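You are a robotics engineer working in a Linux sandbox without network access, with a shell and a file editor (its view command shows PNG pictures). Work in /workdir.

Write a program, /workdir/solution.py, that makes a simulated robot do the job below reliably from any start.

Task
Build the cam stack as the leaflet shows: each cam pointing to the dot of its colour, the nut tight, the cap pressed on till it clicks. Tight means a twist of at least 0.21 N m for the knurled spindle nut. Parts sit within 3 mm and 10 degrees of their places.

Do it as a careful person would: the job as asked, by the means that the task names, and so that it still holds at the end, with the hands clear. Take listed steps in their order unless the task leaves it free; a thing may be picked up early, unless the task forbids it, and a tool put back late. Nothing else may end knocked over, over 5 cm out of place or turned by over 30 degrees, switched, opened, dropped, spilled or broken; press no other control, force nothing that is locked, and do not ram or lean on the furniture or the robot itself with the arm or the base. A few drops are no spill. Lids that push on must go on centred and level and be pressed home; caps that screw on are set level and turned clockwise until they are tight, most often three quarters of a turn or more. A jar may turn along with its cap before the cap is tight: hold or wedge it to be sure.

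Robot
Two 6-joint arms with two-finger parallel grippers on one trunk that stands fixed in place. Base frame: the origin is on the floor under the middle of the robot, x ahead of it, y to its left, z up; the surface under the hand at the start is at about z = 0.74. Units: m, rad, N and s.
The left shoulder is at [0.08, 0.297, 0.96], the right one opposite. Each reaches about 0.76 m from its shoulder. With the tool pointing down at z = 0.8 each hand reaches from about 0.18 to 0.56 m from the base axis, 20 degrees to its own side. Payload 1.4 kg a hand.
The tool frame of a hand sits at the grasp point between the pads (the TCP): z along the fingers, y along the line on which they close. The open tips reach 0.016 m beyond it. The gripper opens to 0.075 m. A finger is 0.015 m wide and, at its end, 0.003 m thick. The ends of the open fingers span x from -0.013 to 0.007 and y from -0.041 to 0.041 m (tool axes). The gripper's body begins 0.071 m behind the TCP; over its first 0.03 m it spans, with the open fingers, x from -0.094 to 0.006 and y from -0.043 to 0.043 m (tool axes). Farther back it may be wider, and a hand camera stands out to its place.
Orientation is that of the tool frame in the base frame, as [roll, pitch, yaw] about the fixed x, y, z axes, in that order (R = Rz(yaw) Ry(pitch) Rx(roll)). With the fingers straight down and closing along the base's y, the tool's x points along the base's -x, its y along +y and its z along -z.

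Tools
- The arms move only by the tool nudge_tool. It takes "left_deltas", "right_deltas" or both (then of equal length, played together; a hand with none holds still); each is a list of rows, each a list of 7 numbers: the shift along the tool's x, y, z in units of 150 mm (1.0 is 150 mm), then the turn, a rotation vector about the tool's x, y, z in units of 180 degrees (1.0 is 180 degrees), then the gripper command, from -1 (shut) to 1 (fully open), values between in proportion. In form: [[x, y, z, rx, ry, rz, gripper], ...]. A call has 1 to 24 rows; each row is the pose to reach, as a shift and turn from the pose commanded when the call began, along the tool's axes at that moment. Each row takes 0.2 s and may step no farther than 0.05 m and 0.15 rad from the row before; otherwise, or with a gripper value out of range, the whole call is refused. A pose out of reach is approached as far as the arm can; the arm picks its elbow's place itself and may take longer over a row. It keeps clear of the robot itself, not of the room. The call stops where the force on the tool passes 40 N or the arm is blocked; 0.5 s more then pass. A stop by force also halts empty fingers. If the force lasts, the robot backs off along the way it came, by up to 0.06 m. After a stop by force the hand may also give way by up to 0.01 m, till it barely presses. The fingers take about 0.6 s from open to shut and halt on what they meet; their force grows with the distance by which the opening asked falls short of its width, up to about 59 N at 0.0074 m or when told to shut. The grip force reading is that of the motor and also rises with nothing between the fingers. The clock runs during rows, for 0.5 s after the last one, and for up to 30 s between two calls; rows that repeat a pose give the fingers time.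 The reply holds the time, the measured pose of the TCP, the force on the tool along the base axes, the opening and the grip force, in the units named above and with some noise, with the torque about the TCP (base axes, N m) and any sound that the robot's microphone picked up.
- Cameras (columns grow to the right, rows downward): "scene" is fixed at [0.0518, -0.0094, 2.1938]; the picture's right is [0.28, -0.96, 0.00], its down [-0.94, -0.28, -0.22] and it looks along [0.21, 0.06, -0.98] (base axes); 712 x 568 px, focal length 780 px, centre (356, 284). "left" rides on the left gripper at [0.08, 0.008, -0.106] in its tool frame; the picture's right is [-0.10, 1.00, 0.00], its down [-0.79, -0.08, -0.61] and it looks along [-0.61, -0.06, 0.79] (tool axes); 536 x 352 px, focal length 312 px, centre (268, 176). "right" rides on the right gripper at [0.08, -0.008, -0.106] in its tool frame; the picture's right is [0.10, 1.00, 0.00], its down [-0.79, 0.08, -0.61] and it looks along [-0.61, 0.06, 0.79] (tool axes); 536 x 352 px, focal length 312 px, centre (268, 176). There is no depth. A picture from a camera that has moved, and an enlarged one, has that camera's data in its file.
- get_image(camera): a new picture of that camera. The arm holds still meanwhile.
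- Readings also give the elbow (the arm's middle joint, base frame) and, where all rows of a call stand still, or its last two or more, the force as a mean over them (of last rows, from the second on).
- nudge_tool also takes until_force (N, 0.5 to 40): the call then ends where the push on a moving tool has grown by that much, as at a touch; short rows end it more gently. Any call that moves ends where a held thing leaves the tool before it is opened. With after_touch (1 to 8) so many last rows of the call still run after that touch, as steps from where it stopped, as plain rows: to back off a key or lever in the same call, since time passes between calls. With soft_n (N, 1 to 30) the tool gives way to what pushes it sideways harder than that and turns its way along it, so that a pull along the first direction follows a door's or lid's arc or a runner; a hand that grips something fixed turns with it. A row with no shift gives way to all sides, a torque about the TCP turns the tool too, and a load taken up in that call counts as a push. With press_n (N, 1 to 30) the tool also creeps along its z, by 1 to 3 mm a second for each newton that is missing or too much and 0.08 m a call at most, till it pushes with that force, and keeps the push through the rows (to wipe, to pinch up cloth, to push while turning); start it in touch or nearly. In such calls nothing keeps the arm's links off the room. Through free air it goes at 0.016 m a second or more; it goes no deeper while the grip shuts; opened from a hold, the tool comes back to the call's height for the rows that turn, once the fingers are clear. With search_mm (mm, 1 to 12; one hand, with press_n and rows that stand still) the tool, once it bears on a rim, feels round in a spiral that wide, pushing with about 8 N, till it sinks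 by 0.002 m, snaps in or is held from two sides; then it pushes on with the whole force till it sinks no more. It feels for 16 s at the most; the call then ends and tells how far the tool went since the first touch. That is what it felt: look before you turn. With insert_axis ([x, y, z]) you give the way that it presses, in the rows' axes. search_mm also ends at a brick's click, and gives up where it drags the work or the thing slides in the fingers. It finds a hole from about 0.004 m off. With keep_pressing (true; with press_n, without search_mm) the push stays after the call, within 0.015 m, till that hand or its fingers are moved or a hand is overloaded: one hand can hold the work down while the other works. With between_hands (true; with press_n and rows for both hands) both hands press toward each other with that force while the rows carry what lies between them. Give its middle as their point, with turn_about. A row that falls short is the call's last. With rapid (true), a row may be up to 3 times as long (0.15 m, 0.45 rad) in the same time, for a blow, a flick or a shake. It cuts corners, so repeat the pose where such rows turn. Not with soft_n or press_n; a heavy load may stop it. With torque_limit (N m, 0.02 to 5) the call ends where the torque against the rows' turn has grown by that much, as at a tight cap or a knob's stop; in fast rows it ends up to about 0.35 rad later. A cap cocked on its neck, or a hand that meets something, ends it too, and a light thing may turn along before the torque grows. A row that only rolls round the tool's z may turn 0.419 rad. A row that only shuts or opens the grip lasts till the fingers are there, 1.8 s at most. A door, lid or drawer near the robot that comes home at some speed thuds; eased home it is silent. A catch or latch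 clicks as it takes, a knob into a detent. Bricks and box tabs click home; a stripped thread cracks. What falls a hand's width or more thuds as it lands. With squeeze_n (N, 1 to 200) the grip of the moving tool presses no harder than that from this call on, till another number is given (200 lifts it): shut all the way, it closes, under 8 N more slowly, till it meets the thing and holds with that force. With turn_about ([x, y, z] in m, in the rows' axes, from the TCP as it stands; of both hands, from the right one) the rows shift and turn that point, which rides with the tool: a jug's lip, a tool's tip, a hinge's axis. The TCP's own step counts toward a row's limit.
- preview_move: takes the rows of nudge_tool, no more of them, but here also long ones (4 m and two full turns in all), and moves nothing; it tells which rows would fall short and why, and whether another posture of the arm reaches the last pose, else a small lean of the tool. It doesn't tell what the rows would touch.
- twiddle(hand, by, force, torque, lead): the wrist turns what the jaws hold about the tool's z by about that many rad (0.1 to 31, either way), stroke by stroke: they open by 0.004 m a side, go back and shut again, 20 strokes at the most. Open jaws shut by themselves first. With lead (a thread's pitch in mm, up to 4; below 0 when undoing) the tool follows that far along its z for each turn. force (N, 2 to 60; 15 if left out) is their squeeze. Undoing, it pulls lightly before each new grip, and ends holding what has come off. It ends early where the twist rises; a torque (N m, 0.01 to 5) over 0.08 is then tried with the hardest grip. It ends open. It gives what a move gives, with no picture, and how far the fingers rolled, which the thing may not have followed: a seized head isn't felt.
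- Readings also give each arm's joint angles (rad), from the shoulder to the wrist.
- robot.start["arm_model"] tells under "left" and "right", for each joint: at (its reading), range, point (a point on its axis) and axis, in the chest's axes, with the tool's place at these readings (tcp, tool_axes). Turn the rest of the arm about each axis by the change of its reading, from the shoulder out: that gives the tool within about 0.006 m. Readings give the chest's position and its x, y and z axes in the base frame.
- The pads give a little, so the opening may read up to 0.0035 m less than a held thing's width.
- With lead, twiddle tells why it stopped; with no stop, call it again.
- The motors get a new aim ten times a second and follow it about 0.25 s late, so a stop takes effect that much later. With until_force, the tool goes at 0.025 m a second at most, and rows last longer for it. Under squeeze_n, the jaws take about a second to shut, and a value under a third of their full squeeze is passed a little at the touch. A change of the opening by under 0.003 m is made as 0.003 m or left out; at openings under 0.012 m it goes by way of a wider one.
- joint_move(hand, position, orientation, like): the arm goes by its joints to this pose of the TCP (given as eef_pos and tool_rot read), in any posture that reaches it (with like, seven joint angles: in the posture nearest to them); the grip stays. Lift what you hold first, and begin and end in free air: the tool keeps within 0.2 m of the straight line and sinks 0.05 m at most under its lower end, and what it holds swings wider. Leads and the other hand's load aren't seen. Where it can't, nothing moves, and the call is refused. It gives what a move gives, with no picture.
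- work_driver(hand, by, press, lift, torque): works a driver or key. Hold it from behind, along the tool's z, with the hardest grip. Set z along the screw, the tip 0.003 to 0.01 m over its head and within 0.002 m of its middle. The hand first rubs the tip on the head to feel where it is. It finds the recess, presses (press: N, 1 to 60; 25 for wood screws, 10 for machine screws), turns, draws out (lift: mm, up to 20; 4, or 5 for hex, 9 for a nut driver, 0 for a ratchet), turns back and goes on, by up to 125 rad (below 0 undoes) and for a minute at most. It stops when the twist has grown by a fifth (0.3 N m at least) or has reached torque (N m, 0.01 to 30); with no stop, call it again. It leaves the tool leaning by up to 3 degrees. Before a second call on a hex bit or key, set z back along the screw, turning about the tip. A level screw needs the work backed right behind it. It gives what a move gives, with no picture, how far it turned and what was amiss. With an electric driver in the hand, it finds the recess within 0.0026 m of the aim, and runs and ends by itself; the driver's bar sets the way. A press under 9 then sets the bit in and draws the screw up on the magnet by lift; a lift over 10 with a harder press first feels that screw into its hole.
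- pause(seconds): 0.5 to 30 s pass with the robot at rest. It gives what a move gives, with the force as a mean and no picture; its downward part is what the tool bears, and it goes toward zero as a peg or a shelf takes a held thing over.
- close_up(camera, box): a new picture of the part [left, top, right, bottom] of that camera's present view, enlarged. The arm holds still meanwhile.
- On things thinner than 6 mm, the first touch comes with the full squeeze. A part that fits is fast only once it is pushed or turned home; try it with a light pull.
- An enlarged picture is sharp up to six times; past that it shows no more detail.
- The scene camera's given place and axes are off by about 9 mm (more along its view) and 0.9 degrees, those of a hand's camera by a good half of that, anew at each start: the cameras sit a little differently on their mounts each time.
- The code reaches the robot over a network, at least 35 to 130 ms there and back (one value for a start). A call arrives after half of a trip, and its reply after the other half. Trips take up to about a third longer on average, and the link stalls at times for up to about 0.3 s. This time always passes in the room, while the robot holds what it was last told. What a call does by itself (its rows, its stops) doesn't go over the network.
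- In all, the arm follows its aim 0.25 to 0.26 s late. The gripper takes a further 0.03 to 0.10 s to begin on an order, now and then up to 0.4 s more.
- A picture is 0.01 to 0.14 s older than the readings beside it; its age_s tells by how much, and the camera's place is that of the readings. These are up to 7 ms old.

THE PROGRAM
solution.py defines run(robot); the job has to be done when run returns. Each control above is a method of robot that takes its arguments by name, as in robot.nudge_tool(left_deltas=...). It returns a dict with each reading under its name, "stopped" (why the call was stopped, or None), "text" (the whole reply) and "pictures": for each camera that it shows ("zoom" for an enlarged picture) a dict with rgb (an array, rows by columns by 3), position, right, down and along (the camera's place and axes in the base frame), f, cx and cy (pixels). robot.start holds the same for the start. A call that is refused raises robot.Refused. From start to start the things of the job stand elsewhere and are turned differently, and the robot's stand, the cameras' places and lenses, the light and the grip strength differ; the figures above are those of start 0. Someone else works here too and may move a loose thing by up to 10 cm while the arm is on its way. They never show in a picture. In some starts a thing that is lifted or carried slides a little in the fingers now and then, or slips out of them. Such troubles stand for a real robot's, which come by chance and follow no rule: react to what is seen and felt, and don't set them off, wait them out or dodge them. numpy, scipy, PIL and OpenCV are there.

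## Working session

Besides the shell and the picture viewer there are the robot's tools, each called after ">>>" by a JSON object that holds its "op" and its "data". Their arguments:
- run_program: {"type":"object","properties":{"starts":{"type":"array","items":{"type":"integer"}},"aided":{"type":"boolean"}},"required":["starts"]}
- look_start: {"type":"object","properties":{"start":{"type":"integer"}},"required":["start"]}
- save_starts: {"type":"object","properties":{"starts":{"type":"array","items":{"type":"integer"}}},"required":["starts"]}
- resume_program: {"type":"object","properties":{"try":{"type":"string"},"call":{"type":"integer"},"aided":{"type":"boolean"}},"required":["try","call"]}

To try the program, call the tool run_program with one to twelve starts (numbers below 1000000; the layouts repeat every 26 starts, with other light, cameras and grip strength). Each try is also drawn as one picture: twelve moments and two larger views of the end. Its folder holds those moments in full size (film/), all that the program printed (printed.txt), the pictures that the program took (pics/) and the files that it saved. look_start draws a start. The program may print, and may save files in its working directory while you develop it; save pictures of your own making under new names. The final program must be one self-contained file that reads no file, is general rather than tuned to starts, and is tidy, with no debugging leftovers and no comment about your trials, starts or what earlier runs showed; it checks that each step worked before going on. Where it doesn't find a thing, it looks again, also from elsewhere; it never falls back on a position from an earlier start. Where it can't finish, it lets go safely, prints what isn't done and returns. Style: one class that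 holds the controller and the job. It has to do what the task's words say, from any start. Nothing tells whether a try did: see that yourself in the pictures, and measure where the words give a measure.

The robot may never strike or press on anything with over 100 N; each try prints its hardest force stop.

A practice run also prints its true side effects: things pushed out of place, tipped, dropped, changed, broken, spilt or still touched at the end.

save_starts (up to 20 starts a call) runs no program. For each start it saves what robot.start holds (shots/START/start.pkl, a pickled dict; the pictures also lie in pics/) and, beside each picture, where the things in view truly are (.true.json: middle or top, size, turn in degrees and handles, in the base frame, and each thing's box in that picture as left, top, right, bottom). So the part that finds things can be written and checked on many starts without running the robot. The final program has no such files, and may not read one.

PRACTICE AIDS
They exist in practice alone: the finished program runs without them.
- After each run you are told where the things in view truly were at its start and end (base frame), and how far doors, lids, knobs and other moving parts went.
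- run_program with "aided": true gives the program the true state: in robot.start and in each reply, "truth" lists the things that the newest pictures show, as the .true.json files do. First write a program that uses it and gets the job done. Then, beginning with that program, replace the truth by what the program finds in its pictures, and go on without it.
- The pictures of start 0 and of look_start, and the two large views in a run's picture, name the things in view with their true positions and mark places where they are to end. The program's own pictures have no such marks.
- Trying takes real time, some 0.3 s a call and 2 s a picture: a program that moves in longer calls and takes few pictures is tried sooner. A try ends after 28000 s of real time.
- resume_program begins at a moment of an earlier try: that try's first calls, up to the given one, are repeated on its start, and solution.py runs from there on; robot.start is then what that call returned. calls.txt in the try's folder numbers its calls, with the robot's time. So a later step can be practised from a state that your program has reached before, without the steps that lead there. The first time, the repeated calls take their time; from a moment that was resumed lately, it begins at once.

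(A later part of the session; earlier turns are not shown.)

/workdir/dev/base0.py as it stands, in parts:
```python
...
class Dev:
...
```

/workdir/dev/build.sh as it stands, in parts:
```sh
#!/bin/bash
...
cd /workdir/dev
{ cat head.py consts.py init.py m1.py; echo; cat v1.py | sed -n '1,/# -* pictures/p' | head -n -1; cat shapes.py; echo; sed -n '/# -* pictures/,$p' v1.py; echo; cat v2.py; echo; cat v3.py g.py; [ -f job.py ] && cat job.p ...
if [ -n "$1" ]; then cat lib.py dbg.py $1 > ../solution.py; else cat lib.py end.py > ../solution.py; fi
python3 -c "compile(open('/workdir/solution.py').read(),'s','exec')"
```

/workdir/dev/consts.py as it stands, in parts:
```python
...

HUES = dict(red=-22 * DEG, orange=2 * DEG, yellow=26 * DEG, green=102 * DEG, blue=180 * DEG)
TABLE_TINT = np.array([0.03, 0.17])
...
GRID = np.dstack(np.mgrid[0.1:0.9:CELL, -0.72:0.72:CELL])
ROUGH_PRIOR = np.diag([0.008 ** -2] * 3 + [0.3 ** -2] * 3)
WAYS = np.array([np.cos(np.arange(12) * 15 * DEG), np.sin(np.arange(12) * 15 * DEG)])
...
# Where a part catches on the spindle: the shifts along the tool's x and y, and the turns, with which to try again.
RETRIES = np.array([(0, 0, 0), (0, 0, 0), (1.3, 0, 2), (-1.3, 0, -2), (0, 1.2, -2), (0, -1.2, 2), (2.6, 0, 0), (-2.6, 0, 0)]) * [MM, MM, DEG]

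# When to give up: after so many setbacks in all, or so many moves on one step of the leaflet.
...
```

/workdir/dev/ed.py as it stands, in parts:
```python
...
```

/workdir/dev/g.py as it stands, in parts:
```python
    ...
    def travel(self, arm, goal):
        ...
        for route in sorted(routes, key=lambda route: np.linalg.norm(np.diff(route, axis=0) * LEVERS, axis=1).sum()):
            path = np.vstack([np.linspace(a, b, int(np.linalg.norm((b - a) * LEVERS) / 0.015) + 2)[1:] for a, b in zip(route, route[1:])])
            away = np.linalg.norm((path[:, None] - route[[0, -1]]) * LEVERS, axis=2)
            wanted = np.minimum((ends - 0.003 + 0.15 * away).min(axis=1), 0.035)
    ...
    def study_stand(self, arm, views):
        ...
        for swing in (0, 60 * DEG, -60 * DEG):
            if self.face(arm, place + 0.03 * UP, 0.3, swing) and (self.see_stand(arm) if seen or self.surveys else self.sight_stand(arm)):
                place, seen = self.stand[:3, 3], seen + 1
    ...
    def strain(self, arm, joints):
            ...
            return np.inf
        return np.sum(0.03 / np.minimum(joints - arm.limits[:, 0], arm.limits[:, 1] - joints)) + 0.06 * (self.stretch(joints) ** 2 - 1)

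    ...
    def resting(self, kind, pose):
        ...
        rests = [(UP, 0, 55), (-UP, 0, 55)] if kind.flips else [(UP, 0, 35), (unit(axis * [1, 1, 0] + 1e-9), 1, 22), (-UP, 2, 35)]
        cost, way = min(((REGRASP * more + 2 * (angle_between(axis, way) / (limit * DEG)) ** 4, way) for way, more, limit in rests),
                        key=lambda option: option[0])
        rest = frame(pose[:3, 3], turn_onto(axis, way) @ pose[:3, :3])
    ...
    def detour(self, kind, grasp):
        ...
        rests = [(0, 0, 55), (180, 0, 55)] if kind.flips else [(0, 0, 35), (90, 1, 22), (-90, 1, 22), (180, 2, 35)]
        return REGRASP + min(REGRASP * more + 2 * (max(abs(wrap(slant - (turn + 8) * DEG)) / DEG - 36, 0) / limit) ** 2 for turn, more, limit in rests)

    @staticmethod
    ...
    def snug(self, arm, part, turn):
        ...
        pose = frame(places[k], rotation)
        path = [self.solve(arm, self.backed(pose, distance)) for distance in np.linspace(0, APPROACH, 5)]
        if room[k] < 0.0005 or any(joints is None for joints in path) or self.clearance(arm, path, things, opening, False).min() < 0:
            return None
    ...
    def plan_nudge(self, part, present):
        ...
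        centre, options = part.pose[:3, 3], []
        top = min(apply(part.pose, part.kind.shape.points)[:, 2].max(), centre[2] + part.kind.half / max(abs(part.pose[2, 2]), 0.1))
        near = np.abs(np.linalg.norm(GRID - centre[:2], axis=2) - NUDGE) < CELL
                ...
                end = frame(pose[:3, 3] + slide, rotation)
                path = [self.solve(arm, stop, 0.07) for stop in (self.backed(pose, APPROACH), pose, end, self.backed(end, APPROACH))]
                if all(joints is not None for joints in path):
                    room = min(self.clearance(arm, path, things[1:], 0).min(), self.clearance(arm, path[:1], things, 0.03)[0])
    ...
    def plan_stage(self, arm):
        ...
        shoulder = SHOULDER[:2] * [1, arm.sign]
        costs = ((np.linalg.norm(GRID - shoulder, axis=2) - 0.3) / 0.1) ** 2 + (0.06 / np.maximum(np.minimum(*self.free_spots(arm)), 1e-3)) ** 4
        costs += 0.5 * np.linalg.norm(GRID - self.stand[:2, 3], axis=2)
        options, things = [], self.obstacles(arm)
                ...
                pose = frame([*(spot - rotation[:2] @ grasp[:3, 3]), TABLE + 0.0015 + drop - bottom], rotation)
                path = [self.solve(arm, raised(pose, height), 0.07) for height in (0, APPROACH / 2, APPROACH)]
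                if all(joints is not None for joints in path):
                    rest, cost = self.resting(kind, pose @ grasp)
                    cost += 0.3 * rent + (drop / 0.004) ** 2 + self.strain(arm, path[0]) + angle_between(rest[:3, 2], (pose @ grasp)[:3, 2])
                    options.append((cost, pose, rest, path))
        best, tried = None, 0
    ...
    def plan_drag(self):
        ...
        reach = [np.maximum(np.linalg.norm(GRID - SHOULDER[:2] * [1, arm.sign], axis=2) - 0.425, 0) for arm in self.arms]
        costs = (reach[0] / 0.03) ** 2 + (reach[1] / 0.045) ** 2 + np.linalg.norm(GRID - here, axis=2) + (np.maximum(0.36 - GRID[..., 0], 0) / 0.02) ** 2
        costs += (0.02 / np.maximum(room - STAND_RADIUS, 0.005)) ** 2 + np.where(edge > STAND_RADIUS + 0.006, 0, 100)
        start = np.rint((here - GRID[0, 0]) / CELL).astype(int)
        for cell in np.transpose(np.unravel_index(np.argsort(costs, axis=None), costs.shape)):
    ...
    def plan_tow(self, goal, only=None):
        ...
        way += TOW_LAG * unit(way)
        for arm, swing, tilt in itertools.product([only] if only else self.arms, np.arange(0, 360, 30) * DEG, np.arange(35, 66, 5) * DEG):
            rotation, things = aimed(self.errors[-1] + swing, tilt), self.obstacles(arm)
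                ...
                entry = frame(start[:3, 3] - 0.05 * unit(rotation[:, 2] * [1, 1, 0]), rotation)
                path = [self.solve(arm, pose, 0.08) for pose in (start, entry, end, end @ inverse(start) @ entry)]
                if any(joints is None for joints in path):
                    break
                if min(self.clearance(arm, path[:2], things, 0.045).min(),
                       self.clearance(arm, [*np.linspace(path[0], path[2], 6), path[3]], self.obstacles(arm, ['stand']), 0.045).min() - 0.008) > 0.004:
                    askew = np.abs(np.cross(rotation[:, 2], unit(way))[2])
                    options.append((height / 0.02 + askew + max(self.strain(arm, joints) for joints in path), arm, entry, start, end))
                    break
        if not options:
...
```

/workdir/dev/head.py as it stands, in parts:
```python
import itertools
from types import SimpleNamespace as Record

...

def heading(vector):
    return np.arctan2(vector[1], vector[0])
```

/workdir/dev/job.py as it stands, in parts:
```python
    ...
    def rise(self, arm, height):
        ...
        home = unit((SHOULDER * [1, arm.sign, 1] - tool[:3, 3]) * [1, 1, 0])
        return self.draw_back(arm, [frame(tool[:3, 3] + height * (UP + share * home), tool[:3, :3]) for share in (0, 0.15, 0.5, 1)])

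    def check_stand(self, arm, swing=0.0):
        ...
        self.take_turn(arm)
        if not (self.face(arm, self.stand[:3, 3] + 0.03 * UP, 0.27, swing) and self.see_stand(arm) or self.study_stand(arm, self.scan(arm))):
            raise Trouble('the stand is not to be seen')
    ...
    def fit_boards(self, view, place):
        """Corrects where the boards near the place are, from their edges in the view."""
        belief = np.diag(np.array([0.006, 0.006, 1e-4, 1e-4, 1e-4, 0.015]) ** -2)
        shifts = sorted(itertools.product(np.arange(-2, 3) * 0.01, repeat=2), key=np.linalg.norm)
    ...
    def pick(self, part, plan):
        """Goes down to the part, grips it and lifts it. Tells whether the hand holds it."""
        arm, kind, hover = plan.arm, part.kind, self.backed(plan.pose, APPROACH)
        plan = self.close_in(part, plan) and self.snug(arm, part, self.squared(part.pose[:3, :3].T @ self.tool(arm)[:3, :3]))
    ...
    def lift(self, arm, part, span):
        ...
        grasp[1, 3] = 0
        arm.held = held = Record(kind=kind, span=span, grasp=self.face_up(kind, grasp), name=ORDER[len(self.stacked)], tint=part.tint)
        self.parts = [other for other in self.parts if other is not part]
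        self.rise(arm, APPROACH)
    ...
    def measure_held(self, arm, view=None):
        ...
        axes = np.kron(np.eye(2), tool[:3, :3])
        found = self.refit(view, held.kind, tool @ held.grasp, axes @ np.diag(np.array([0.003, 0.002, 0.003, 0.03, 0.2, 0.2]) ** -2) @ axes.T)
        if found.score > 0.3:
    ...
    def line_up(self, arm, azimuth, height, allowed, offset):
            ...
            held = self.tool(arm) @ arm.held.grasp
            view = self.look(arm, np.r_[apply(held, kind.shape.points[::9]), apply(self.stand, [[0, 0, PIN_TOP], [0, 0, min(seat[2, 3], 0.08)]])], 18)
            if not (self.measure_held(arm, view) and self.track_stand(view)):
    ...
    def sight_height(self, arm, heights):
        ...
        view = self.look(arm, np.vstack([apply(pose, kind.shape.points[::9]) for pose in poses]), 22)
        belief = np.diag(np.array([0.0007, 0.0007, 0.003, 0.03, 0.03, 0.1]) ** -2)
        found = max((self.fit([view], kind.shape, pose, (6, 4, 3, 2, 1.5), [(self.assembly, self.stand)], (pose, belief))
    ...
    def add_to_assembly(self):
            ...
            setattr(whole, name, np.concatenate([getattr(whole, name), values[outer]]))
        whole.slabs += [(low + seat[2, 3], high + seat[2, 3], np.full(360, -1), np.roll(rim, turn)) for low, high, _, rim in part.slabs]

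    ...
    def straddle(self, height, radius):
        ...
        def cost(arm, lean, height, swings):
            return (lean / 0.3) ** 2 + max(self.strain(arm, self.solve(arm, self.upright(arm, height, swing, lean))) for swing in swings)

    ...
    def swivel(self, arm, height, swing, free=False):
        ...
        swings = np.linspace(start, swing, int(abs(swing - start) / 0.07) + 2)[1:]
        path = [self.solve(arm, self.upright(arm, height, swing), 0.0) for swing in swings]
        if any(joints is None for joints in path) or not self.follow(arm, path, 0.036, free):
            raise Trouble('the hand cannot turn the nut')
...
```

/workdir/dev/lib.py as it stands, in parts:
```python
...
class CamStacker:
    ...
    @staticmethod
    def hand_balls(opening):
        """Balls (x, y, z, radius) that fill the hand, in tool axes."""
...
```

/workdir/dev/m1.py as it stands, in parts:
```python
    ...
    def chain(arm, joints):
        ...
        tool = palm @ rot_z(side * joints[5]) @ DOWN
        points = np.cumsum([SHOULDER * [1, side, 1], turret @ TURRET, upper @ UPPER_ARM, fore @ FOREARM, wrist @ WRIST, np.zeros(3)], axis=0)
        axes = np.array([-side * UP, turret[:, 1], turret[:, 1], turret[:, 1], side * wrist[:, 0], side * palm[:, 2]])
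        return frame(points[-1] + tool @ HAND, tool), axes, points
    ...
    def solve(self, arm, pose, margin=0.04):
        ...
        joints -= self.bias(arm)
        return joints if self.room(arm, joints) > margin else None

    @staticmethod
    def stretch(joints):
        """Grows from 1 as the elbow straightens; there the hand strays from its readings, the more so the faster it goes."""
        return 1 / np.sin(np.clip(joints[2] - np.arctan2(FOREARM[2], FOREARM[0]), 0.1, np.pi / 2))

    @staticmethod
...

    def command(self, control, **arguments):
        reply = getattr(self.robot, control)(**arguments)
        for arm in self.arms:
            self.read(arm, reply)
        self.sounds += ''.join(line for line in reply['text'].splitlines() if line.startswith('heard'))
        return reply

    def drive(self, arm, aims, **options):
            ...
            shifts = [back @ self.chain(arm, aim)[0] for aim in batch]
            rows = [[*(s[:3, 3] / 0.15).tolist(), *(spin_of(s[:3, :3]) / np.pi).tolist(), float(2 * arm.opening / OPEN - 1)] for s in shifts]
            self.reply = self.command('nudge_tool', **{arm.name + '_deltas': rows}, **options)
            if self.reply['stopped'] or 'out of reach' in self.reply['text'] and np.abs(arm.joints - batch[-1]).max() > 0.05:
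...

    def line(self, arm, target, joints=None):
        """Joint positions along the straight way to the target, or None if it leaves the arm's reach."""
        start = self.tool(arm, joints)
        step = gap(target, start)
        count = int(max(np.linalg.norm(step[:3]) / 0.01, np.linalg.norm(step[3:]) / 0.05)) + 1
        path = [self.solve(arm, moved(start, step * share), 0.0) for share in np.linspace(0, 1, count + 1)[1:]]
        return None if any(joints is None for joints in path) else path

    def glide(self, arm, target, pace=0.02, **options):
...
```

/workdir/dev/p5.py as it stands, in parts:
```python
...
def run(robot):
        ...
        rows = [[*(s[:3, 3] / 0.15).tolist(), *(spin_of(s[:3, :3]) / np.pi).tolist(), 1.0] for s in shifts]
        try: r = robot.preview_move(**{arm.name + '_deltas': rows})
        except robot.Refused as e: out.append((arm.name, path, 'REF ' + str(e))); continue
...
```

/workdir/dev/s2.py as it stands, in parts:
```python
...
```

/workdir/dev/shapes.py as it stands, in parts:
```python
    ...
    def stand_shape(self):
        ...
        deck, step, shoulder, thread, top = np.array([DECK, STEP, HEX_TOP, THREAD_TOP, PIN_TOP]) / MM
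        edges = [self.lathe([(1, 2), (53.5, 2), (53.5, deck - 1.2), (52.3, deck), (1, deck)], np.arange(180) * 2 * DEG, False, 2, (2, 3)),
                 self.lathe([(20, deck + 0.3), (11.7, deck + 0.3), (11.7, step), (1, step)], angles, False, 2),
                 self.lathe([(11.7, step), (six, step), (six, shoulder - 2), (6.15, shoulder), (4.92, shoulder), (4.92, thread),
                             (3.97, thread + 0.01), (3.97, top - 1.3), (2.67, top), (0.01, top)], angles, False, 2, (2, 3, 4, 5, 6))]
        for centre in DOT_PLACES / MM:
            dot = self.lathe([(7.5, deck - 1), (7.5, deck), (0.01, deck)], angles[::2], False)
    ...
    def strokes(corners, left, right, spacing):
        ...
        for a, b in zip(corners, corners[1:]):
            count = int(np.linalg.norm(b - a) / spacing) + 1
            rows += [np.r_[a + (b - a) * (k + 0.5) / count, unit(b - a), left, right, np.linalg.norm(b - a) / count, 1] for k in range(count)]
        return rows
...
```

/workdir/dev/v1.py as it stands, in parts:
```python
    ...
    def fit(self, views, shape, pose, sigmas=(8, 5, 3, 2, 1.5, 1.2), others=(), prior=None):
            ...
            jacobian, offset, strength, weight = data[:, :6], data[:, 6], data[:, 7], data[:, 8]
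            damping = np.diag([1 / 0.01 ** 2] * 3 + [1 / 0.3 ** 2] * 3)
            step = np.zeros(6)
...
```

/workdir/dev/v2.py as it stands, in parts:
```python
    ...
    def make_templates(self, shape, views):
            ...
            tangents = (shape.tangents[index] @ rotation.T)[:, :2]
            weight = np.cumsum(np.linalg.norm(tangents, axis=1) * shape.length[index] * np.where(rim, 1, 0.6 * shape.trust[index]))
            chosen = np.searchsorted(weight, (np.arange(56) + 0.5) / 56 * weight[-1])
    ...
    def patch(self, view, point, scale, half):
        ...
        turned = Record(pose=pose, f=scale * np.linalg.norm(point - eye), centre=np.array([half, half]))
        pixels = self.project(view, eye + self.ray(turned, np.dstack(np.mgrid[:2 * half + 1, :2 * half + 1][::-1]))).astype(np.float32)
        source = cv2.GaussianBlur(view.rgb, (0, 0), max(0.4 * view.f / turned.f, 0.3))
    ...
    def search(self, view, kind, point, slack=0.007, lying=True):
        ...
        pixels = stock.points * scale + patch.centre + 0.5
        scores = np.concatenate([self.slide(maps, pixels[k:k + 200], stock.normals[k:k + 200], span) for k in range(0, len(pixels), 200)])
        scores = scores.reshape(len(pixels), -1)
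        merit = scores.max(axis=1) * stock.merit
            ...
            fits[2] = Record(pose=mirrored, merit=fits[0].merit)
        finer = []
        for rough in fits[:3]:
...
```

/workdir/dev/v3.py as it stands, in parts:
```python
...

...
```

```bash
cd /workdir/dev && grep -n "\*\* -2" consts.py v*.py g.py job.py m1.py | cut -c1-150; grep -n "joints is None for\|joints is not None for" m1.py g.py job.py | cut -c1-60
python3 - <<'E'
from ed import sub
# helpers
sub('head.py','''import itertools
''','''"""Builds the cam stack: six cams with spacer rings between them, then the nut, the sleeve and the cap."""
import itertools
''')
sub('head.py','''def heading(vector):
    return np.arctan2(vector[1], vector[0])
''','''def heading(vector):
    return np.arctan2(vector[1], vector[0])


def certainty(*spreads):
    """The inverse covariance of independent errors with these spreads."""
    return np.diag(np.array(spreads) ** -2)
''')
sub('consts.py','''ROUGH_PRIOR = np.diag([0.008 ** -2] * 3 + [0.3 ** -2] * 3)''','''ROUGH_PRIOR = certainty(0.008, 0.008, 0.008, 0.3, 0.3, 0.3)''')
sub('consts.py','''(0, -1.2, 2), (2.6, 0, 0), (-2.6, 0, 0)]) * [MM, MM, DEG]''','''(0, -1.2, 2),
                    (2.6, 0, 0), (-2.6, 0, 0)]) * [MM, MM, DEG]''')
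sub('consts.py','''HUES = dict(''','''# The cams' hues, and the table's tint, by which each camera's colour cast is judged.
HUES = dict(''')
sub('m1.py','''        points = np.cumsum([SHOULDER * [1, side, 1], turret @ TURRET, upper @ UPPER_ARM, fore @ FOREARM, wrist @ WRIST, np.zeros(3)], axis=0)
''','''        links = [SHOULDER * [1, side, 1], turret @ TURRET, upper @ UPPER_ARM, fore @ FOREARM, wrist @ WRIST, np.zeros(3)]
        points = np.cumsum(links, axis=0)
''')
sub('m1.py','''            rows = [[*(s[:3, 3] / 0.15).tolist(), *(spin_of(s[:3, :3]) / np.pi).tolist(), float(2 * arm.opening / OPEN - 1)] for s in shifts]
''','''            grip = 2 * arm.opening / OPEN - 1
            rows = [np.r_[shift[:3, 3] / 0.15, spin_of(shift[:3, :3]) / np.pi, grip].tolist() for shift in shifts]
''')
sub('m1.py','''        return joints if self.room(arm, joints) > margin else None
''','''        return joints if self.room(arm, joints) > margin else None

    def solve_all(self, arm, poses, margin=0.04):
        """The joint readings for each of the poses, or None if one of them is out of reach."""
        path = [self.solve(arm, pose, margin) for pose in poses]
        return None if any(joints is None for joints in path) else path
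''')
sub('m1.py','''        path = [self.solve(arm, moved(start, step * share), 0.0) for share in np.linspace(0, 1, count + 1)[1:]]
        return None if any(joints is None for joints in path) else path
''','''        return self.solve_all(arm, [moved(start, step * share) for share in np.linspace(0, 1, count + 1)[1:]], 0.0)
''')
sub('m1.py','''    def line(self, arm, target, joints=None):''','''    def line(self, arm, target):''')
sub('m1.py','''        start = self.tool(arm, joints)
''','''        start = self.tool(arm)
''')
sub('shapes.py','''(52.3, deck), (1, deck)], np.arange(180) * 2 * DEG, False, 2, (2, 3)),''','''(52.3, deck), (1, deck)],
                            np.arange(180) * 2 * DEG, False, 2, (2, 3)),''')
sub('shapes.py','''(2.67, top), (0.01, top)], angles, False, 2, (2, 3, 4, 5, 6))]''','''(2.67, top), (0.01, top)],
                            angles, False, 2, (2, 3, 4, 5, 6))]''')
sub('shapes.py','''            count = int(np.linalg.norm(b - a) / spacing) + 1
            rows += [np.r_[a + (b - a) * (k + 0.5) / count, unit(b - a), left, right, np.linalg.norm(b - a) / count, 1] for k in range(count)]''','''            length = np.linalg.norm(b - a)
            count = int(length / spacing) + 1
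            rows += [np.r_[a + (b - a) * (k + 0.5) / count, unit(b - a), left, right, length / count, 1] for k in range(count)]''')
sub('v1.py','''            damping = np.diag([1 / 0.01 ** 2] * 3 + [1 / 0.3 ** 2] * 3)''','''            damping = certainty(0.01, 0.01, 0.01, 0.3, 0.3, 0.3)''')
sub('v2.py','''            weight = np.cumsum(np.linalg.norm(tangents, axis=1) * shape.length[index] * np.where(rim, 1, 0.6 * shape.trust[index]))''','''            trust = np.where(rim, 1, 0.6 * shape.trust[index])
            weight = np.cumsum(np.linalg.norm(tangents, axis=1) * shape.length[index] * trust)''')
sub('v2.py','''        pixels = self.project(view, eye + self.ray(turned, np.dstack(np.mgrid[:2 * half + 1, :2 * half + 1][::-1]))).astype(np.float32)''','''        grid = np.dstack(np.mgrid[:2 * half + 1, :2 * half + 1][::-1])
        pixels = self.project(view, eye + self.ray(turned, grid)).astype(np.float32)''')
sub('v2.py','''        scores = np.concatenate([self.slide(maps, pixels[k:k + 200], stock.normals[k:k + 200], span) for k in range(0, len(pixels), 200)])
        scores = scores.reshape(len(pixels), -1)''','''        scores = [self.slide(maps, pixels[k:k + 200], stock.normals[k:k + 200], span) for k in range(0, len(pixels), 200)]
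        scores = np.concatenate(scores).reshape(len(pixels), -1)''')
sub('v2.py','''        finer = []
''','''        finer, sigmas = [], (1.5 * ratio, ratio, 1.5, 1.2)
''')
sub('v2.py','''rough.pose, (1.5 * ratio, ratio, 1.5, 1.2), prior''','''rough.pose, sigmas, prior''')
sub('v3.py','''        picture = dict(rgb=np.mean([view.rgb for view in views], axis=0), f=last.f, cx=last.centre[0] + 0.5, cy=last.centre[1] + 0.5)''','''        cx, cy = last.centre + 0.5
        picture = dict(rgb=np.mean([view.rgb for view in views], axis=0), f=last.f, cx=cx, cy=cy)''')
sub('v3.py','''        belief = np.diag([0.008 ** -2] * 3 + [0.01 ** -2] * 3)
        found = self.fit([blend], shape, max(options, key=lambda option: option[0])[1], (5, 4, 3, 2, 1.5, 1.2), prior=(tool, belief))''','''        guess, belief = max(options, key=lambda option: option[0])[1], certainty(0.008, 0.008, 0.008, 0.01, 0.01, 0.01)
        found = self.fit([blend], shape, guess, (5, 4, 3, 2, 1.5, 1.2), prior=(tool, belief))''')
sub('v3.py','''        greens = [np.clip(((self.chroma(view.smooth) - view.arm.cast)[..., 1] - 0.09) / 0.04, -1, 1) for view in views]
        evidence = np.clip(sum(self.from_above(view, green, GRID, TABLE + BOARD[2]) for view, green in zip(views, greens)), -1, 1)
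        lit = [view.smooth[..., 1] > 0.4 * np.median(view.smooth[..., 1][view.free & (green > 0)]) for view, green in zip(views, greens)]
        votes = np.array([self.from_above(view, np.where(shown, green, -1), GRID, TABLE) for view, green, shown in zip(views, greens, lit)])
        self.bare = np.where(votes > 0, 2 * votes, votes).sum(axis=0) > 0.5
''','''        evidence = votes = 0
        for view in views:
            green = np.clip(((self.chroma(view.smooth) - view.arm.cast)[..., 1] - 0.09) / 0.04, -1, 1)
            lit = view.smooth[..., 1] > 0.4 * np.median(view.smooth[..., 1][view.free & (green > 0)])
            vote = self.from_above(view, np.where(lit, green, -1), GRID, TABLE)
            votes = votes + np.where(vote > 0, 2 * vote, vote)
            evidence = evidence + self.from_above(view, green, GRID, TABLE + BOARD[2])
        self.bare, evidence = votes > 0.5, np.clip(evidence, -1, 1)
''')
sub('v3.py','''            scores.append(cv2.filter2D(evidence, -1, border / border.sum() - inside / inside.sum(), borderType=cv2.BORDER_CONSTANT))''','''            kernel = border / border.sum() - inside / inside.sum()
            scores.append(cv2.filter2D(evidence, -1, kernel, borderType=cv2.BORDER_CONSTANT))''')
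sub('v3.py','''np.diag(np.array([0.02, 0.02, 1e-4, 1e-4, 1e-4, 0.1]) ** -2)''','''certainty(0.02, 0.02, 1e-4, 1e-4, 1e-4, 0.1)''')
sub('v3.py','''            merit = found.merit * found.score * found.seen ** 2 * covered * np.exp(-(afloat / 0.2) ** 2) * self.colour_match(name, tint)''','''            likely = covered * np.exp(-(afloat / 0.2) ** 2) * self.colour_match(name, tint)
            merit = found.merit * found.score * found.seen ** 2 * likely''')
sub('v3.py','''        return np.linalg.norm((self.middle(part) - self.middle(other))[:2]) < 0.75 * (part.kind.shape.span + other.kind.shape.span)''','''        apart = np.linalg.norm((self.middle(part) - self.middle(other))[:2])
        return apart < 0.75 * (part.kind.shape.span + other.kind.shape.span)''')
sub('v3.py','''        parts, kept = [], []
        for spot in sorted(spots, key=lambda spot: spot.dark + np.linalg.norm(spot.point - spot.view.pose[:3, 3]) - 2 * spot.size):
''','''        spots.sort(key=lambda spot: spot.dark + np.linalg.norm(spot.point - spot.view.pose[:3, 3]) - 2 * spot.size)
        parts, kept = [], []
        for spot in spots:
''')
sub('v3.py','''            near = [part.merit for part in parts if np.linalg.norm(np.cross(self.middle(part) - spot.point, sight)) < part.kind.shape.span + 0.003]''','''            near = [part.merit for part in parts
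                    if np.linalg.norm(np.cross(self.middle(part) - spot.point, sight)) < part.kind.shape.span + 0.003]''')
sub('v3.py','''                names = ['cap'] if spot.dark else ['ring', 'sleeve', 'nut'] + ['cam'] * int(spot.size > 0.022) + ['cap'] * spot.pale
                parts.append(self.identify(spot.view, spot.point, names, 0.013 if spot.dark or spot.size > 0.06 else 0.008, spot.pixels))''','''                names = ['ring', 'sleeve', 'nut'] + ['cam'] * int(spot.size > 0.022) + ['cap'] * spot.pale
                slack = 0.013 if spot.dark or spot.size > 0.06 else 0.008
                parts.append(self.identify(spot.view, spot.point, ['cap'] if spot.dark else names, slack, spot.pixels))''')
sub('g.py','''            path = np.vstack([np.linspace(a, b, int(np.linalg.norm((b - a) * LEVERS) / 0.015) + 2)[1:] for a, b in zip(route, route[1:])])''','''            path = np.vstack([np.linspace(a, b, int(np.linalg.norm((b - a) * LEVERS) / 0.015) + 2)[1:]
                              for a, b in zip(route, route[1:])])''')
sub('g.py','''            if self.face(arm, place + 0.03 * UP, 0.3, swing) and (self.see_stand(arm) if seen or self.surveys else self.sight_stand(arm)):''','''            measure = self.see_stand if seen or self.surveys else self.sight_stand
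            if self.face(arm, place + 0.03 * UP, 0.3, swing) and measure(arm):''')
sub('g.py','''        return np.sum(0.03 / np.minimum(joints - arm.limits[:, 0], arm.limits[:, 1] - joints)) + 0.06 * (self.stretch(joints) ** 2 - 1)''','''        rooms = np.minimum(joints - arm.limits[:, 0], arm.limits[:, 1] - joints)
        return np.sum(0.03 / rooms) + 0.06 * (self.stretch(joints) ** 2 - 1)''')
sub('g.py','''        cost, way = min(((REGRASP * more + 2 * (angle_between(axis, way) / (limit * DEG)) ** 4, way) for way, more, limit in rests),
                        key=lambda option: option[0])''','''        options = [(REGRASP * more + 2 * (angle_between(axis, way) / (limit * DEG)) ** 4, way) for way, more, limit in rests]
        cost, way = min(options, key=lambda option: option[0])''')
sub('g.py','''        return REGRASP + min(REGRASP * more + 2 * (max(abs(wrap(slant - (turn + 8) * DEG)) / DEG - 36, 0) / limit) ** 2 for turn, more, limit in rests)''','''        return REGRASP + min(REGRASP * more + 2 * (max(abs(wrap(slant - (turn + 8) * DEG)) / DEG - 36, 0) / limit) ** 2
                             for turn, more, limit in rests)''')
sub('g.py','''        path = [self.solve(arm, self.backed(pose, distance)) for distance in np.linspace(0, APPROACH, 5)]
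        if room[k] < 0.0005 or any(joints is None for joints in path) or self''','''        path = self.solve_all(arm, [self.backed(pose, distance) for distance in np.linspace(0, APPROACH, 5)])
        if room[k] < 0.0005 or path is None or self''')
sub('g.py','''        top = min(apply(part.pose, part.kind.shape.points)[:, 2].max(), centre[2] + part.kind.half / max(abs(part.pose[2, 2]), 0.1))''','''        mouth = centre[2] + part.kind.half / max(abs(part.pose[2, 2]), 0.1)
        top = min(apply(part.pose, part.kind.shape.points)[:, 2].max(), mouth)''')
sub('g.py','''                path = [self.solve(arm, stop, 0.07) for stop in (self.backed(pose, APPROACH), pose, end, self.backed(end, APPROACH))]
                if all(joints is not None for joints in path):''','''                path = self.solve_all(arm, (self.backed(pose, APPROACH), pose, end, self.backed(end, APPROACH)), 0.07)
                if path is not None:''')
sub('g.py','''        costs = ((np.linalg.norm(GRID - shoulder, axis=2) - 0.3) / 0.1) ** 2 + (0.06 / np.maximum(np.minimum(*self.free_spots(arm)), 1e-3)) ** 4
''','''        room = np.maximum(np.minimum(*self.free_spots(arm)), 1e-3)
        costs = ((np.linalg.norm(GRID - shoulder, axis=2) - 0.3) / 0.1) ** 2 + (0.06 / room) ** 4
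''')
sub('g.py','''                path = [self.solve(arm, raised(pose, height), 0.07) for height in (0, APPROACH / 2, APPROACH)]
                if all(joints is not None for joints in path):''','''                path = self.solve_all(arm, [raised(pose, height) for height in (0, APPROACH / 2, APPROACH)], 0.07)
                if path is not None:''')
sub('g.py','''                    cost += 0.3 * rent + (drop / 0.004) ** 2 + self.strain(arm, path[0]) + angle_between(rest[:3, 2], (pose @ grasp)[:3, 2])
''','''                    tip = angle_between(rest[:3, 2], (pose @ grasp)[:3, 2])
                    cost += 0.3 * rent + (drop / 0.004) ** 2 + self.strain(arm, path[0]) + tip
''')
sub('g.py',''' + np.linalg.norm(GRID - here, axis=2) + (np.maximum(0.36 - GRID[..., 0], 0) / 0.02) ** 2
''',''' + np.linalg.norm(GRID - here, axis=2)
        costs += (np.maximum(0.36 - GRID[..., 0], 0) / 0.02) ** 2
''')
sub('g.py','''        for arm, swing, tilt in itertools.product([only] if only else self.arms, np.arange(0, 360, 30) * DEG, np.arange(35, 66, 5) * DEG):''','''        arms = [only] if only else self.arms
        for arm, swing, tilt in itertools.product(arms, np.arange(0, 360, 30) * DEG, np.arange(35, 66, 5) * DEG):''')
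sub('g.py','''                path = [self.solve(arm, pose, 0.08) for pose in (start, entry, end, end @ inverse(start) @ entry)]
                if any(joints is None for joints in path):
                    break
                if min(self.clearance(arm, path[:2], things, 0.045).min(),
                       self.clearance(arm, [*np.linspace(path[0], path[2], 6), path[3]], self.obstacles(arm, ['stand']), 0.045).min() - 0.008) > 0.004:
                    askew = np.abs(np.cross(rotation[:, 2], unit(way))[2])
                    options.append((height / 0.02 + askew + max(self.strain(arm, joints) for joints in path), arm, entry, start, end))
''','''                path = self.solve_all(arm, (start, entry, end, end @ inverse(start) @ entry), 0.08)
                if path is None:
                    break
                towing = [*np.linspace(path[0], path[2], 6), path[3]]
                if (self.clearance(arm, path[:2], things, 0.045).min() > 0.004
                        and self.clearance(arm, towing, self.obstacles(arm, ['stand']), 0.045).min() > 0.012):
                    askew = np.abs(np.cross(rotation[:, 2], unit(way))[2])
                    cost = height / 0.02 + askew + max(self.strain(arm, joints) for joints in path)
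                    options.append((cost, arm, entry, start, end))
''')
sub('job.py','''        return self.draw_back(arm, [frame(tool[:3, 3] + height * (UP + share * home), tool[:3, :3]) for share in (0, 0.15, 0.5, 1)])''','''        ways = [height * (UP + share * home) for share in (0, 0.15, 0.5, 1)]
        return self.draw_back(arm, [frame(tool[:3, 3] + way, tool[:3, :3]) for way in ways])''')
sub('job.py','''        if not (self.face(arm, self.stand[:3, 3] + 0.03 * UP, 0.27, swing) and self.see_stand(arm) or self.study_stand(arm, self.scan(arm))):''','''        seen = self.face(arm, self.stand[:3, 3] + 0.03 * UP, 0.27, swing) and self.see_stand(arm)
        if not (seen or self.study_stand(arm, self.scan(arm))):''')
sub('job.py','''        arm.held = held = Record(kind=kind, span=span, grasp=self.face_up(kind, grasp), name=ORDER[len(self.stacked)], tint=part.tint)''','''        held = Record(kind=kind, span=span, grasp=self.face_up(kind, grasp), name=ORDER[len(self.stacked)], tint=part.tint)
        arm.held = held''')
sub('job.py','''        found = self.refit(view, held.kind, tool @ held.grasp, axes @ np.diag(np.array([0.003, 0.002, 0.003, 0.03, 0.2, 0.2]) ** -2) @ axes.T)''','''        found = self.refit(view, held.kind, tool @ held.grasp, axes @ certainty(0.003, 0.002, 0.003, 0.03, 0.2, 0.2) @ axes.T)''')
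sub('job.py','''            view = self.look(arm, np.r_[apply(held, kind.shape.points[::9]), apply(self.stand, [[0, 0, PIN_TOP], [0, 0, min(seat[2, 3], 0.08)]])], 18)''','''            spindle = apply(self.stand, [[0, 0, PIN_TOP], [0, 0, min(seat[2, 3], 0.08)]])
            view = self.look(arm, np.r_[apply(held, kind.shape.points[::9]), spindle], 18)''')
sub('job.py','''        whole.slabs += [(low + seat[2, 3], high + seat[2, 3], np.full(360, -1), np.roll(rim, turn)) for low, high, _, rim in part.slabs]''','''        for low, high, _, rim in part.slabs:
            whole.slabs.append((low + seat[2, 3], high + seat[2, 3], np.full(360, -1), np.roll(rim, turn)))''')
sub('job.py','''            return (lean / 0.3) ** 2 + max(self.strain(arm, self.solve(arm, self.upright(arm, height, swing, lean))) for swing in swings)''','''            poses = [self.upright(arm, height, swing, lean) for swing in swings]
            return (lean / 0.3) ** 2 + max(self.strain(arm, self.solve(arm, pose)) for pose in poses)''')
sub('job.py','''np.diag(np.array([0.006, 0.006, 1e-4, 1e-4, 1e-4, 0.015]) ** -2)''','certainty(0.006, 0.006, 1e-4, 1e-4, 1e-4, 0.015)')
sub('job.py','''np.diag(np.array([0.0007, 0.0007, 0.003, 0.03, 0.03, 0.1]) ** -2)''','certainty(0.0007, 0.0007, 0.003, 0.03, 0.03, 0.1)')
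sub('job.py','''        path = [self.solve(arm, self.upright(arm, height, swing), 0.0) for swing in swings]
        if any(joints is None for joints in path) or not''','''        path = self.solve_all(arm, [self.upright(arm, height, swing) for swing in swings], 0.0)
        if path is None or not''')
E
grep -n "self.line(" *.py | grep -v "^lib\|^[a-z][0-9]*\.py:.*J\." | cut -c1-120 | head; grep -n "set_grip(.*=" g.py job.py m1.py v3.py | head; grep -n "options" m1.py
```

```text
consts.py:63:ROUGH_PRIOR = np.diag([0.008 ** -2] * 3 + [0.3 ** -2] * 3)
v3.py:111:        belief = np.diag([0.008 ** -2] * 3 + [0.01 ** -2] * 3)
v3.py:221:            belief = np.diag(np.array([0.02, 0.02, 1e-4, 1e-4, 1e-4, 0.1]) ** -2)
job.py:64:        belief = np.diag(np.array([0.006, 0.006, 1e-4, 1e-4, 1e-4, 0.015]) ** -2)
job.py:70:                if found.score > 0.5 and found.info[0, 0] + found.info[1, 1] > 0.0005 ** -2:
job.py:228:        found = self.refit(view, held.kind, tool @ held.grasp, axes @ np.diag(np.array([0.003, 0.002, 0.003, 0.03, 0.2, 0.2]) ** -2) @ axes
job.py:309:        belief = np.diag(np.array([0.0007, 0.0007, 0.003, 0.03, 0.03, 0.1]) ** -2)
m1.py:165:        return None if any(joints is None for join
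g.py:256:        if room[k] < 0.0005 or any(joints is None f
g.py:320:                if all(joints is not None for joint
g.py:345:                if all(joints is not None for joint
g.py:387:                if any(joints is None for joints in
job.py:385:        if any(joints is None for joints in path)
job.py:7:            if self.line(arm, target) is not None:
m1.py:174:        path = self.line(arm, target)
110:    def drive(self, arm, aims, **options):
123:            self.reply = self.command('nudge_tool', **{arm.name + '_deltas': rows}, **options)
130:    def follow(self, arm, path, pace=0.035, free=True, **options):
149:        done = self.drive(arm, aims + aims[-1:], **options)
173:    def glide(self, arm, target, pace=0.02, **options):
177:        return self.follow(arm, path, pace, **options)
201:    def set_grip(self, arm, opening, **options):
203:        self.drive(arm, [arm.aim] * 3, **options)
```

```bash
cd /workdir/dev && grep -n "until_force\|squeeze_n\|press_n\|torque_limit" m1.py g.py job.py v3.py; python3 - <<'E'
from ed import sub
sub('m1.py','def drive(self, arm, aims, **options):','def drive(self, arm, aims):')
sub('m1.py',"""'_deltas': rows}, **options)""","""'_deltas': rows})""")
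sub('m1.py','free=True, **options):','free=True):')
sub('m1.py','aims + aims[-1:], **options)','aims + aims[-1:])')
sub('m1.py','pace=0.02, **options):','pace=0.02, free=True):')
sub('m1.py','path, pace, **options)','path, pace, free)')
sub('m1.py','opening, **options):','opening):')
sub('m1.py','* 3, **options)','* 3)')
sub('m1.py','''    def command(self, control, **arguments):
        reply = getattr(self.robot, control)(**arguments)
        for arm in self.arms:
            self.read(arm, reply)
        self.sounds += ''.join(line for line in reply['text'].splitlines() if line.startswith('heard'))
        return reply
''','''    def send(self, mover, rows):
        """Plays rows on one arm and notes the readings and sounds that come back."""
        self.reply = self.robot.nudge_tool(**{mover.name + '_deltas': rows})
        for arm in self.arms:
            self.read(arm, self.reply)
        self.sounds += ''.join(line for line in self.reply['text'].splitlines() if line.startswith('heard'))
''')
sub('m1.py','''            rows = [np.r_[shift[:3, 3] / 0.15, spin_of(shift[:3, :3]) / np.pi, grip].tolist() for shift in shifts]
            self.reply = self.command('nudge_tool', **{arm.name + '_deltas': rows})
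''','''            self.send(arm, [np.r_[shift[:3, 3] / 0.15, spin_of(shift[:3, :3]) / np.pi, grip].tolist() for shift in shifts])
''')
E
grep -n "command(" m1.py g.py job.py v*.py dbg.py
cat > tidy.py <<'E'
import re,sys
s=open('lib.py').read()
s=re.sub(r'\n{3,}(?=    )','\n\n',s)
s=re.sub(r'\n{4,}','\n\n\n',s)
open('lib.py','w').write(s)
E
sed -i 's#^if \[ -n "\$1" \]#python3 tidy.py\nif [ -n "$1" ]#' build.sh && ./build.sh && cat > lint.py <<'E'
import re,ast,builtins
s=open('/workdir/solution.py').read()
t=ast.parse(s)
names=[n.name for n in ast.walk(t) if isinstance(n,ast.FunctionDef)]+[x.id for n in t.body if isinstance(n,ast.Assign) for tg in n.targets for x in ast.walk(tg) if isinstance(x,ast.Name)]
print('unused',[n for n in names if len(re.findall(r'\b'+n+r'\b',s))<2])
meth={n.name for c in t.body if isinstance(c,ast.ClassDef) for n in c.body if isinstance(n,ast.FunctionDef)}
print('uncalled',[m for m in meth if not re.search(r'\.'+m+r'\b',s)])
attrs={n.attr for n in ast.walk(t) if isinstance(n,ast.Attribute) and isinstance(n.value,ast.Name) and n.value.id=='self'}
stored={n.attr for n in ast.walk(t) if isinstance(n,ast.Attribute) and isinstance(n.ctx,ast.Store)}
print('undefined attrs',attrs-meth-stored)
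top={n.name for n in t.body if isinstance(n,(ast.FunctionDef,ast.ClassDef))}|{x.id for n in t.body if isinstance(n,ast.Assign) for tg in n.targets for x in ast.walk(tg) if isinstance(x,ast.Name)}|{'itertools','Record','cv2','np','linear_sum_assignment','Rotation'}
for c in t.body:
  for f in (c.body if isinstance(c,ast.ClassDef) else [c]):
    if isinstance(f,ast.FunctionDef):
        st={n.id for n in ast.walk(f) if isinstance(n,ast.Name) and isinstance(n.ctx,ast.Store)}|{n.arg for n in ast.walk(f) if isinstance(n,ast.arg)}|{n.name for n in ast.walk(f) if isinstance(n,(ast.FunctionDef,ast.ExceptHandler)) and n is not f}
        ld={n.id for n in ast.walk(f) if isinstance(n,ast.Name) and isinstance(n.ctx,ast.Load)}
        if ld-st-top-set(dir(builtins)): print('undefined',f.name,ld-st-top-set(dir(builtins)))
        if st-ld-{'_','self'}: print('unused local',f.name,st-ld-{'_','self'})
        if st&top: print('shadow',f.name,st&top)
L=s.split('\n')
print(len(L),max(map(len,L)), sum(len(l)>130 for l in L), sum(len(l)>120 for l in L))
E
python3 lint.py; grep -n "#" ../solution.py | grep -v "# ---" | cut -c1-170
```

```text
unused ['__init__']
uncalled ['__init__']
undefined attrs set()
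unused local pick {'kind'}
2117 130 0 57
98:# The arm: links in m, and how far friction holds each joint behind its aim, in rad.
112:# The robot's own body, with a margin: its trunk, its shoulders and its mast, as (pose, half sizes).
116:# Travel: how far each joint moves the hand, ways to raise it, its resting place, and where it looks (reach, bearing).
123:# The gripper, in tool axes: a finger's outline as the hand camera sees it, its cross-sections in mm
124:# (z, back edge, thickness), and the middle of its tip.
134:# The kit: heights on the stand above its foot, its dots counter-clockwise, and the leaflet's order.
144:# Where each kind of part can come to rest short of its place.
147:# The nut: its thread, half a stroke of the hand, the twist aimed at, and the push that keeps the stand from turning.
153:# The cams' hues, and the table's tint, by which each camera's colour cast is judged.
157:# The map of the table, and how far a first guess of a part's pose is trusted.
164:# Grasps: places on the pads for the middle of a part, the play of the open fingers, the length of the last straight
165:# move to a part and to the pin, and what it costs to set a part down and pick it up again.
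172:# How far the towed stand falls short of the hand's aim, and how far a part is slid to get at it.
176:# Where a part catches on the spindle: the shifts along the tool's x and y, and the turns, with which to try again.
180:# When to give up: after so many setbacks in all, or so many moves on one step of the leaflet.
202:        # For each arm six joint offsets, six of play and six of the camera's mount; then the stand's x, y and yaw.
```

```bash
cd /workdir/dev && python3 - <<'E'
from ed import sub
sub('job.py','arm, kind, hover = plan.arm, part.kind, self.backed(plan.pose, APPROACH)','arm, hover = plan.arm, self.backed(plan.pose, APPROACH)')
E
./build.sh s2.py && cat off.py | head -40
```

```text
import pickle,glob,sys,os,time,json
D=os.path.dirname(os.path.abspath(__file__))
exec(open(D+'/lib.py').read())
from mont import mont
np.set_printoptions(precision=4,suppress=True,linewidth=200)
KINDS=None
def load(folder,cls=None):
    global KINDS
    d=pickle.load(open(folder+'/state.pkl','rb'))
    cls=cls or CamStacker
    if KINDS is not None: cls.make_kinds=lambda s:KINDS
    J=cls(Record(start=d['start'])); KINDS=J.kinds
    J.errors,J.doubt=d['errors'],d['doubt']
    for a,q in zip(J.arms,d['joints']): a.joints=q
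    views=[]
    for v in d['views']:
        w=J.make_view(dict(rgb=v['rgb'],f=v['f'],cx=v['centre'][0]+.5,cy=v['centre'][1]+.5),v['pose'])
        w.free=np.unpackbits(v['free'])[:w.free.size].reshape(w.free.shape)>0
        w.arm=J.arms[v['arm']=='right']; w.arm.cast=v['cast']; w.joints=v['joints']; w.width=.075; J.mask_hand(w); views.append(w)
    things=[]
    for t in d['truths'][::-1]:
        for x in t or []:
            if not any(y['name']==x['name'] and (('ring' not in x['name'] and 'board' not in x['name']) or np.linalg.norm(np.subtract(y['centre'],x['centre']))<.012) for y in things): things.append(x)
    return J,views,things,d
def draw(J,view,items,scale=1,gamma=1,others=()):
    im=cv2.resize((255*(view.rgb/255.)**gamma).astype(np.uint8),None,fx=scale,fy=scale,interpolation=cv2.INTER_CUBIC)
    for shape,pose in items:
        idx,rim=J.visible(shape,pose,view.pose[:3,3],others)
        px,n,l,j,ins=J.outline(view,shape,pose,idx)
        for p,r in zip(px[ins],rim[ins]): cv2.circle(im,tuple(np.rint(((p+.5)*scale-.5)*16).astype(int)),8,(255,0,255) if r else (0,255,255),-1,cv2.LINE_AA,4)
    return im
```

```bash
cd /workdir/dev && cp off.py rp.py ../dev_bak_041/ && cat > reg.py <<'E'
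import sys
sys.path.insert(0,sys.argv[1])
from rp import *
import hashlib
for r in ('041_start15','041_start19'):
    J,views,things,d=load('/workdir/runs/'+r)
    J.map_table(views); J.list_parts(views)
    print(r,J.bare.sum(),[np.round(b[:2,3],4) for b in J.boards],len(J.parts),round(sum(p.merit for p in J.parts),3))
    g=J.plan_drag(); t=J.plan_tow(g); print(g,t[0].name,t[2][:3,3])
    for f in sorted(glob.glob('/workdir/runs/'+r+'/ck_*'))[1:9]:
        K=ck(r,int(f.split('ck_')[1][:4])); 
        if K.hand.held is not None:
            c,y=K.plan_place(K.hand,K.hand.held.grasp,.06); print(f[-12:],'place %.2f'%c, K.plan_stage(K.hand)[1][:3,3] if c>4 else '')
        elif not K.unchecked:
            p=K.wanted(); pl=K.plan_pick(p); n=K.plan_nudge(p,None); print(f[-12:],pl and (pl.arm.name,round(pl.cost,3),pl.pose[:3,3]),n and (round(n.cost,3),n.slide))
E
(cd ../dev_bak_041 && cp ../dev/reg.py . && python3 reg.py . > /tmp/old.txt 2>&1) & python3 reg.py . > /tmp/new.txt 2>&1; wait; cat /tmp/new.txt; diff /tmp/old.txt /tmp/new.txt
```

```text
041_start15 40140 [array([ 0.4057, -0.1795]), array([0.4118, 0.4267])] 15 10.229
[0.356 0.052] left [0.4584 0.0646 0.7925]
_0072_0h.pkl place 0.25 
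k_0089_1.pkl ('left', np.float64(6.265), array([ 0.3516, -0.0315,  0.764 ])) (np.float64(0.623), array([-0.0313,  0.0189,  0.    ]))
_0103_1h.pkl place inf [0.268  0.16   0.7445]
k_0110_1.pkl ('left', np.float64(1.438), array([0.2679, 0.159 , 0.758 ])) (np.float64(0.283), array([0.024, 0.028, 0.   ]))
_0148_1h.pkl place 0.46 
k_0165_2.pkl ('left', np.float64(1.437), array([0.3708, 0.3769, 0.7774])) (np.float64(0.701), array([ 0.0333, -0.0115,  0.    ]))
041_start19 33228 [array([ 0.437 , -0.1617]), array([0.5115, 0.4295])] 15 9.916
[0.356 0.056] right [0.5925 0.1271 0.8025]
_0075_0h.pkl place 0.32 
k_0091_1.pkl ('left', np.float64(1.722), array([ 0.3852, -0.0907,  0.7763])) (np.float64(0.871), array([-0.0311, -0.0224,  0.    ]))
_0104_1h.pkl place 0.34 
k_0122_2.pkl None (np.float64(0.336), array([-0.0073, -0.0381,  0.    ]))
_0147_2h.pkl place inf [0.38   0.204  0.7445]
k_0153_2.pkl ('left', np.float64(2.108), array([0.3809, 0.2043, 0.7587])) (np.float64(0.177), array([ 0.032, -0.012,  0.   ]))
6c6
< k_0110_1.pkl ('left', np.float64(1.423), array([0.2687, 0.1593, 0.758 ])) (np.float64(0.229), array([0.024, 0.028, 0.   ]))
---
> k_0110_1.pkl ('left', np.float64(1.438), array([0.2679, 0.159 , 0.758 ])) (np.float64(0.283), array([0.024, 0.028, 0.   ]))
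```

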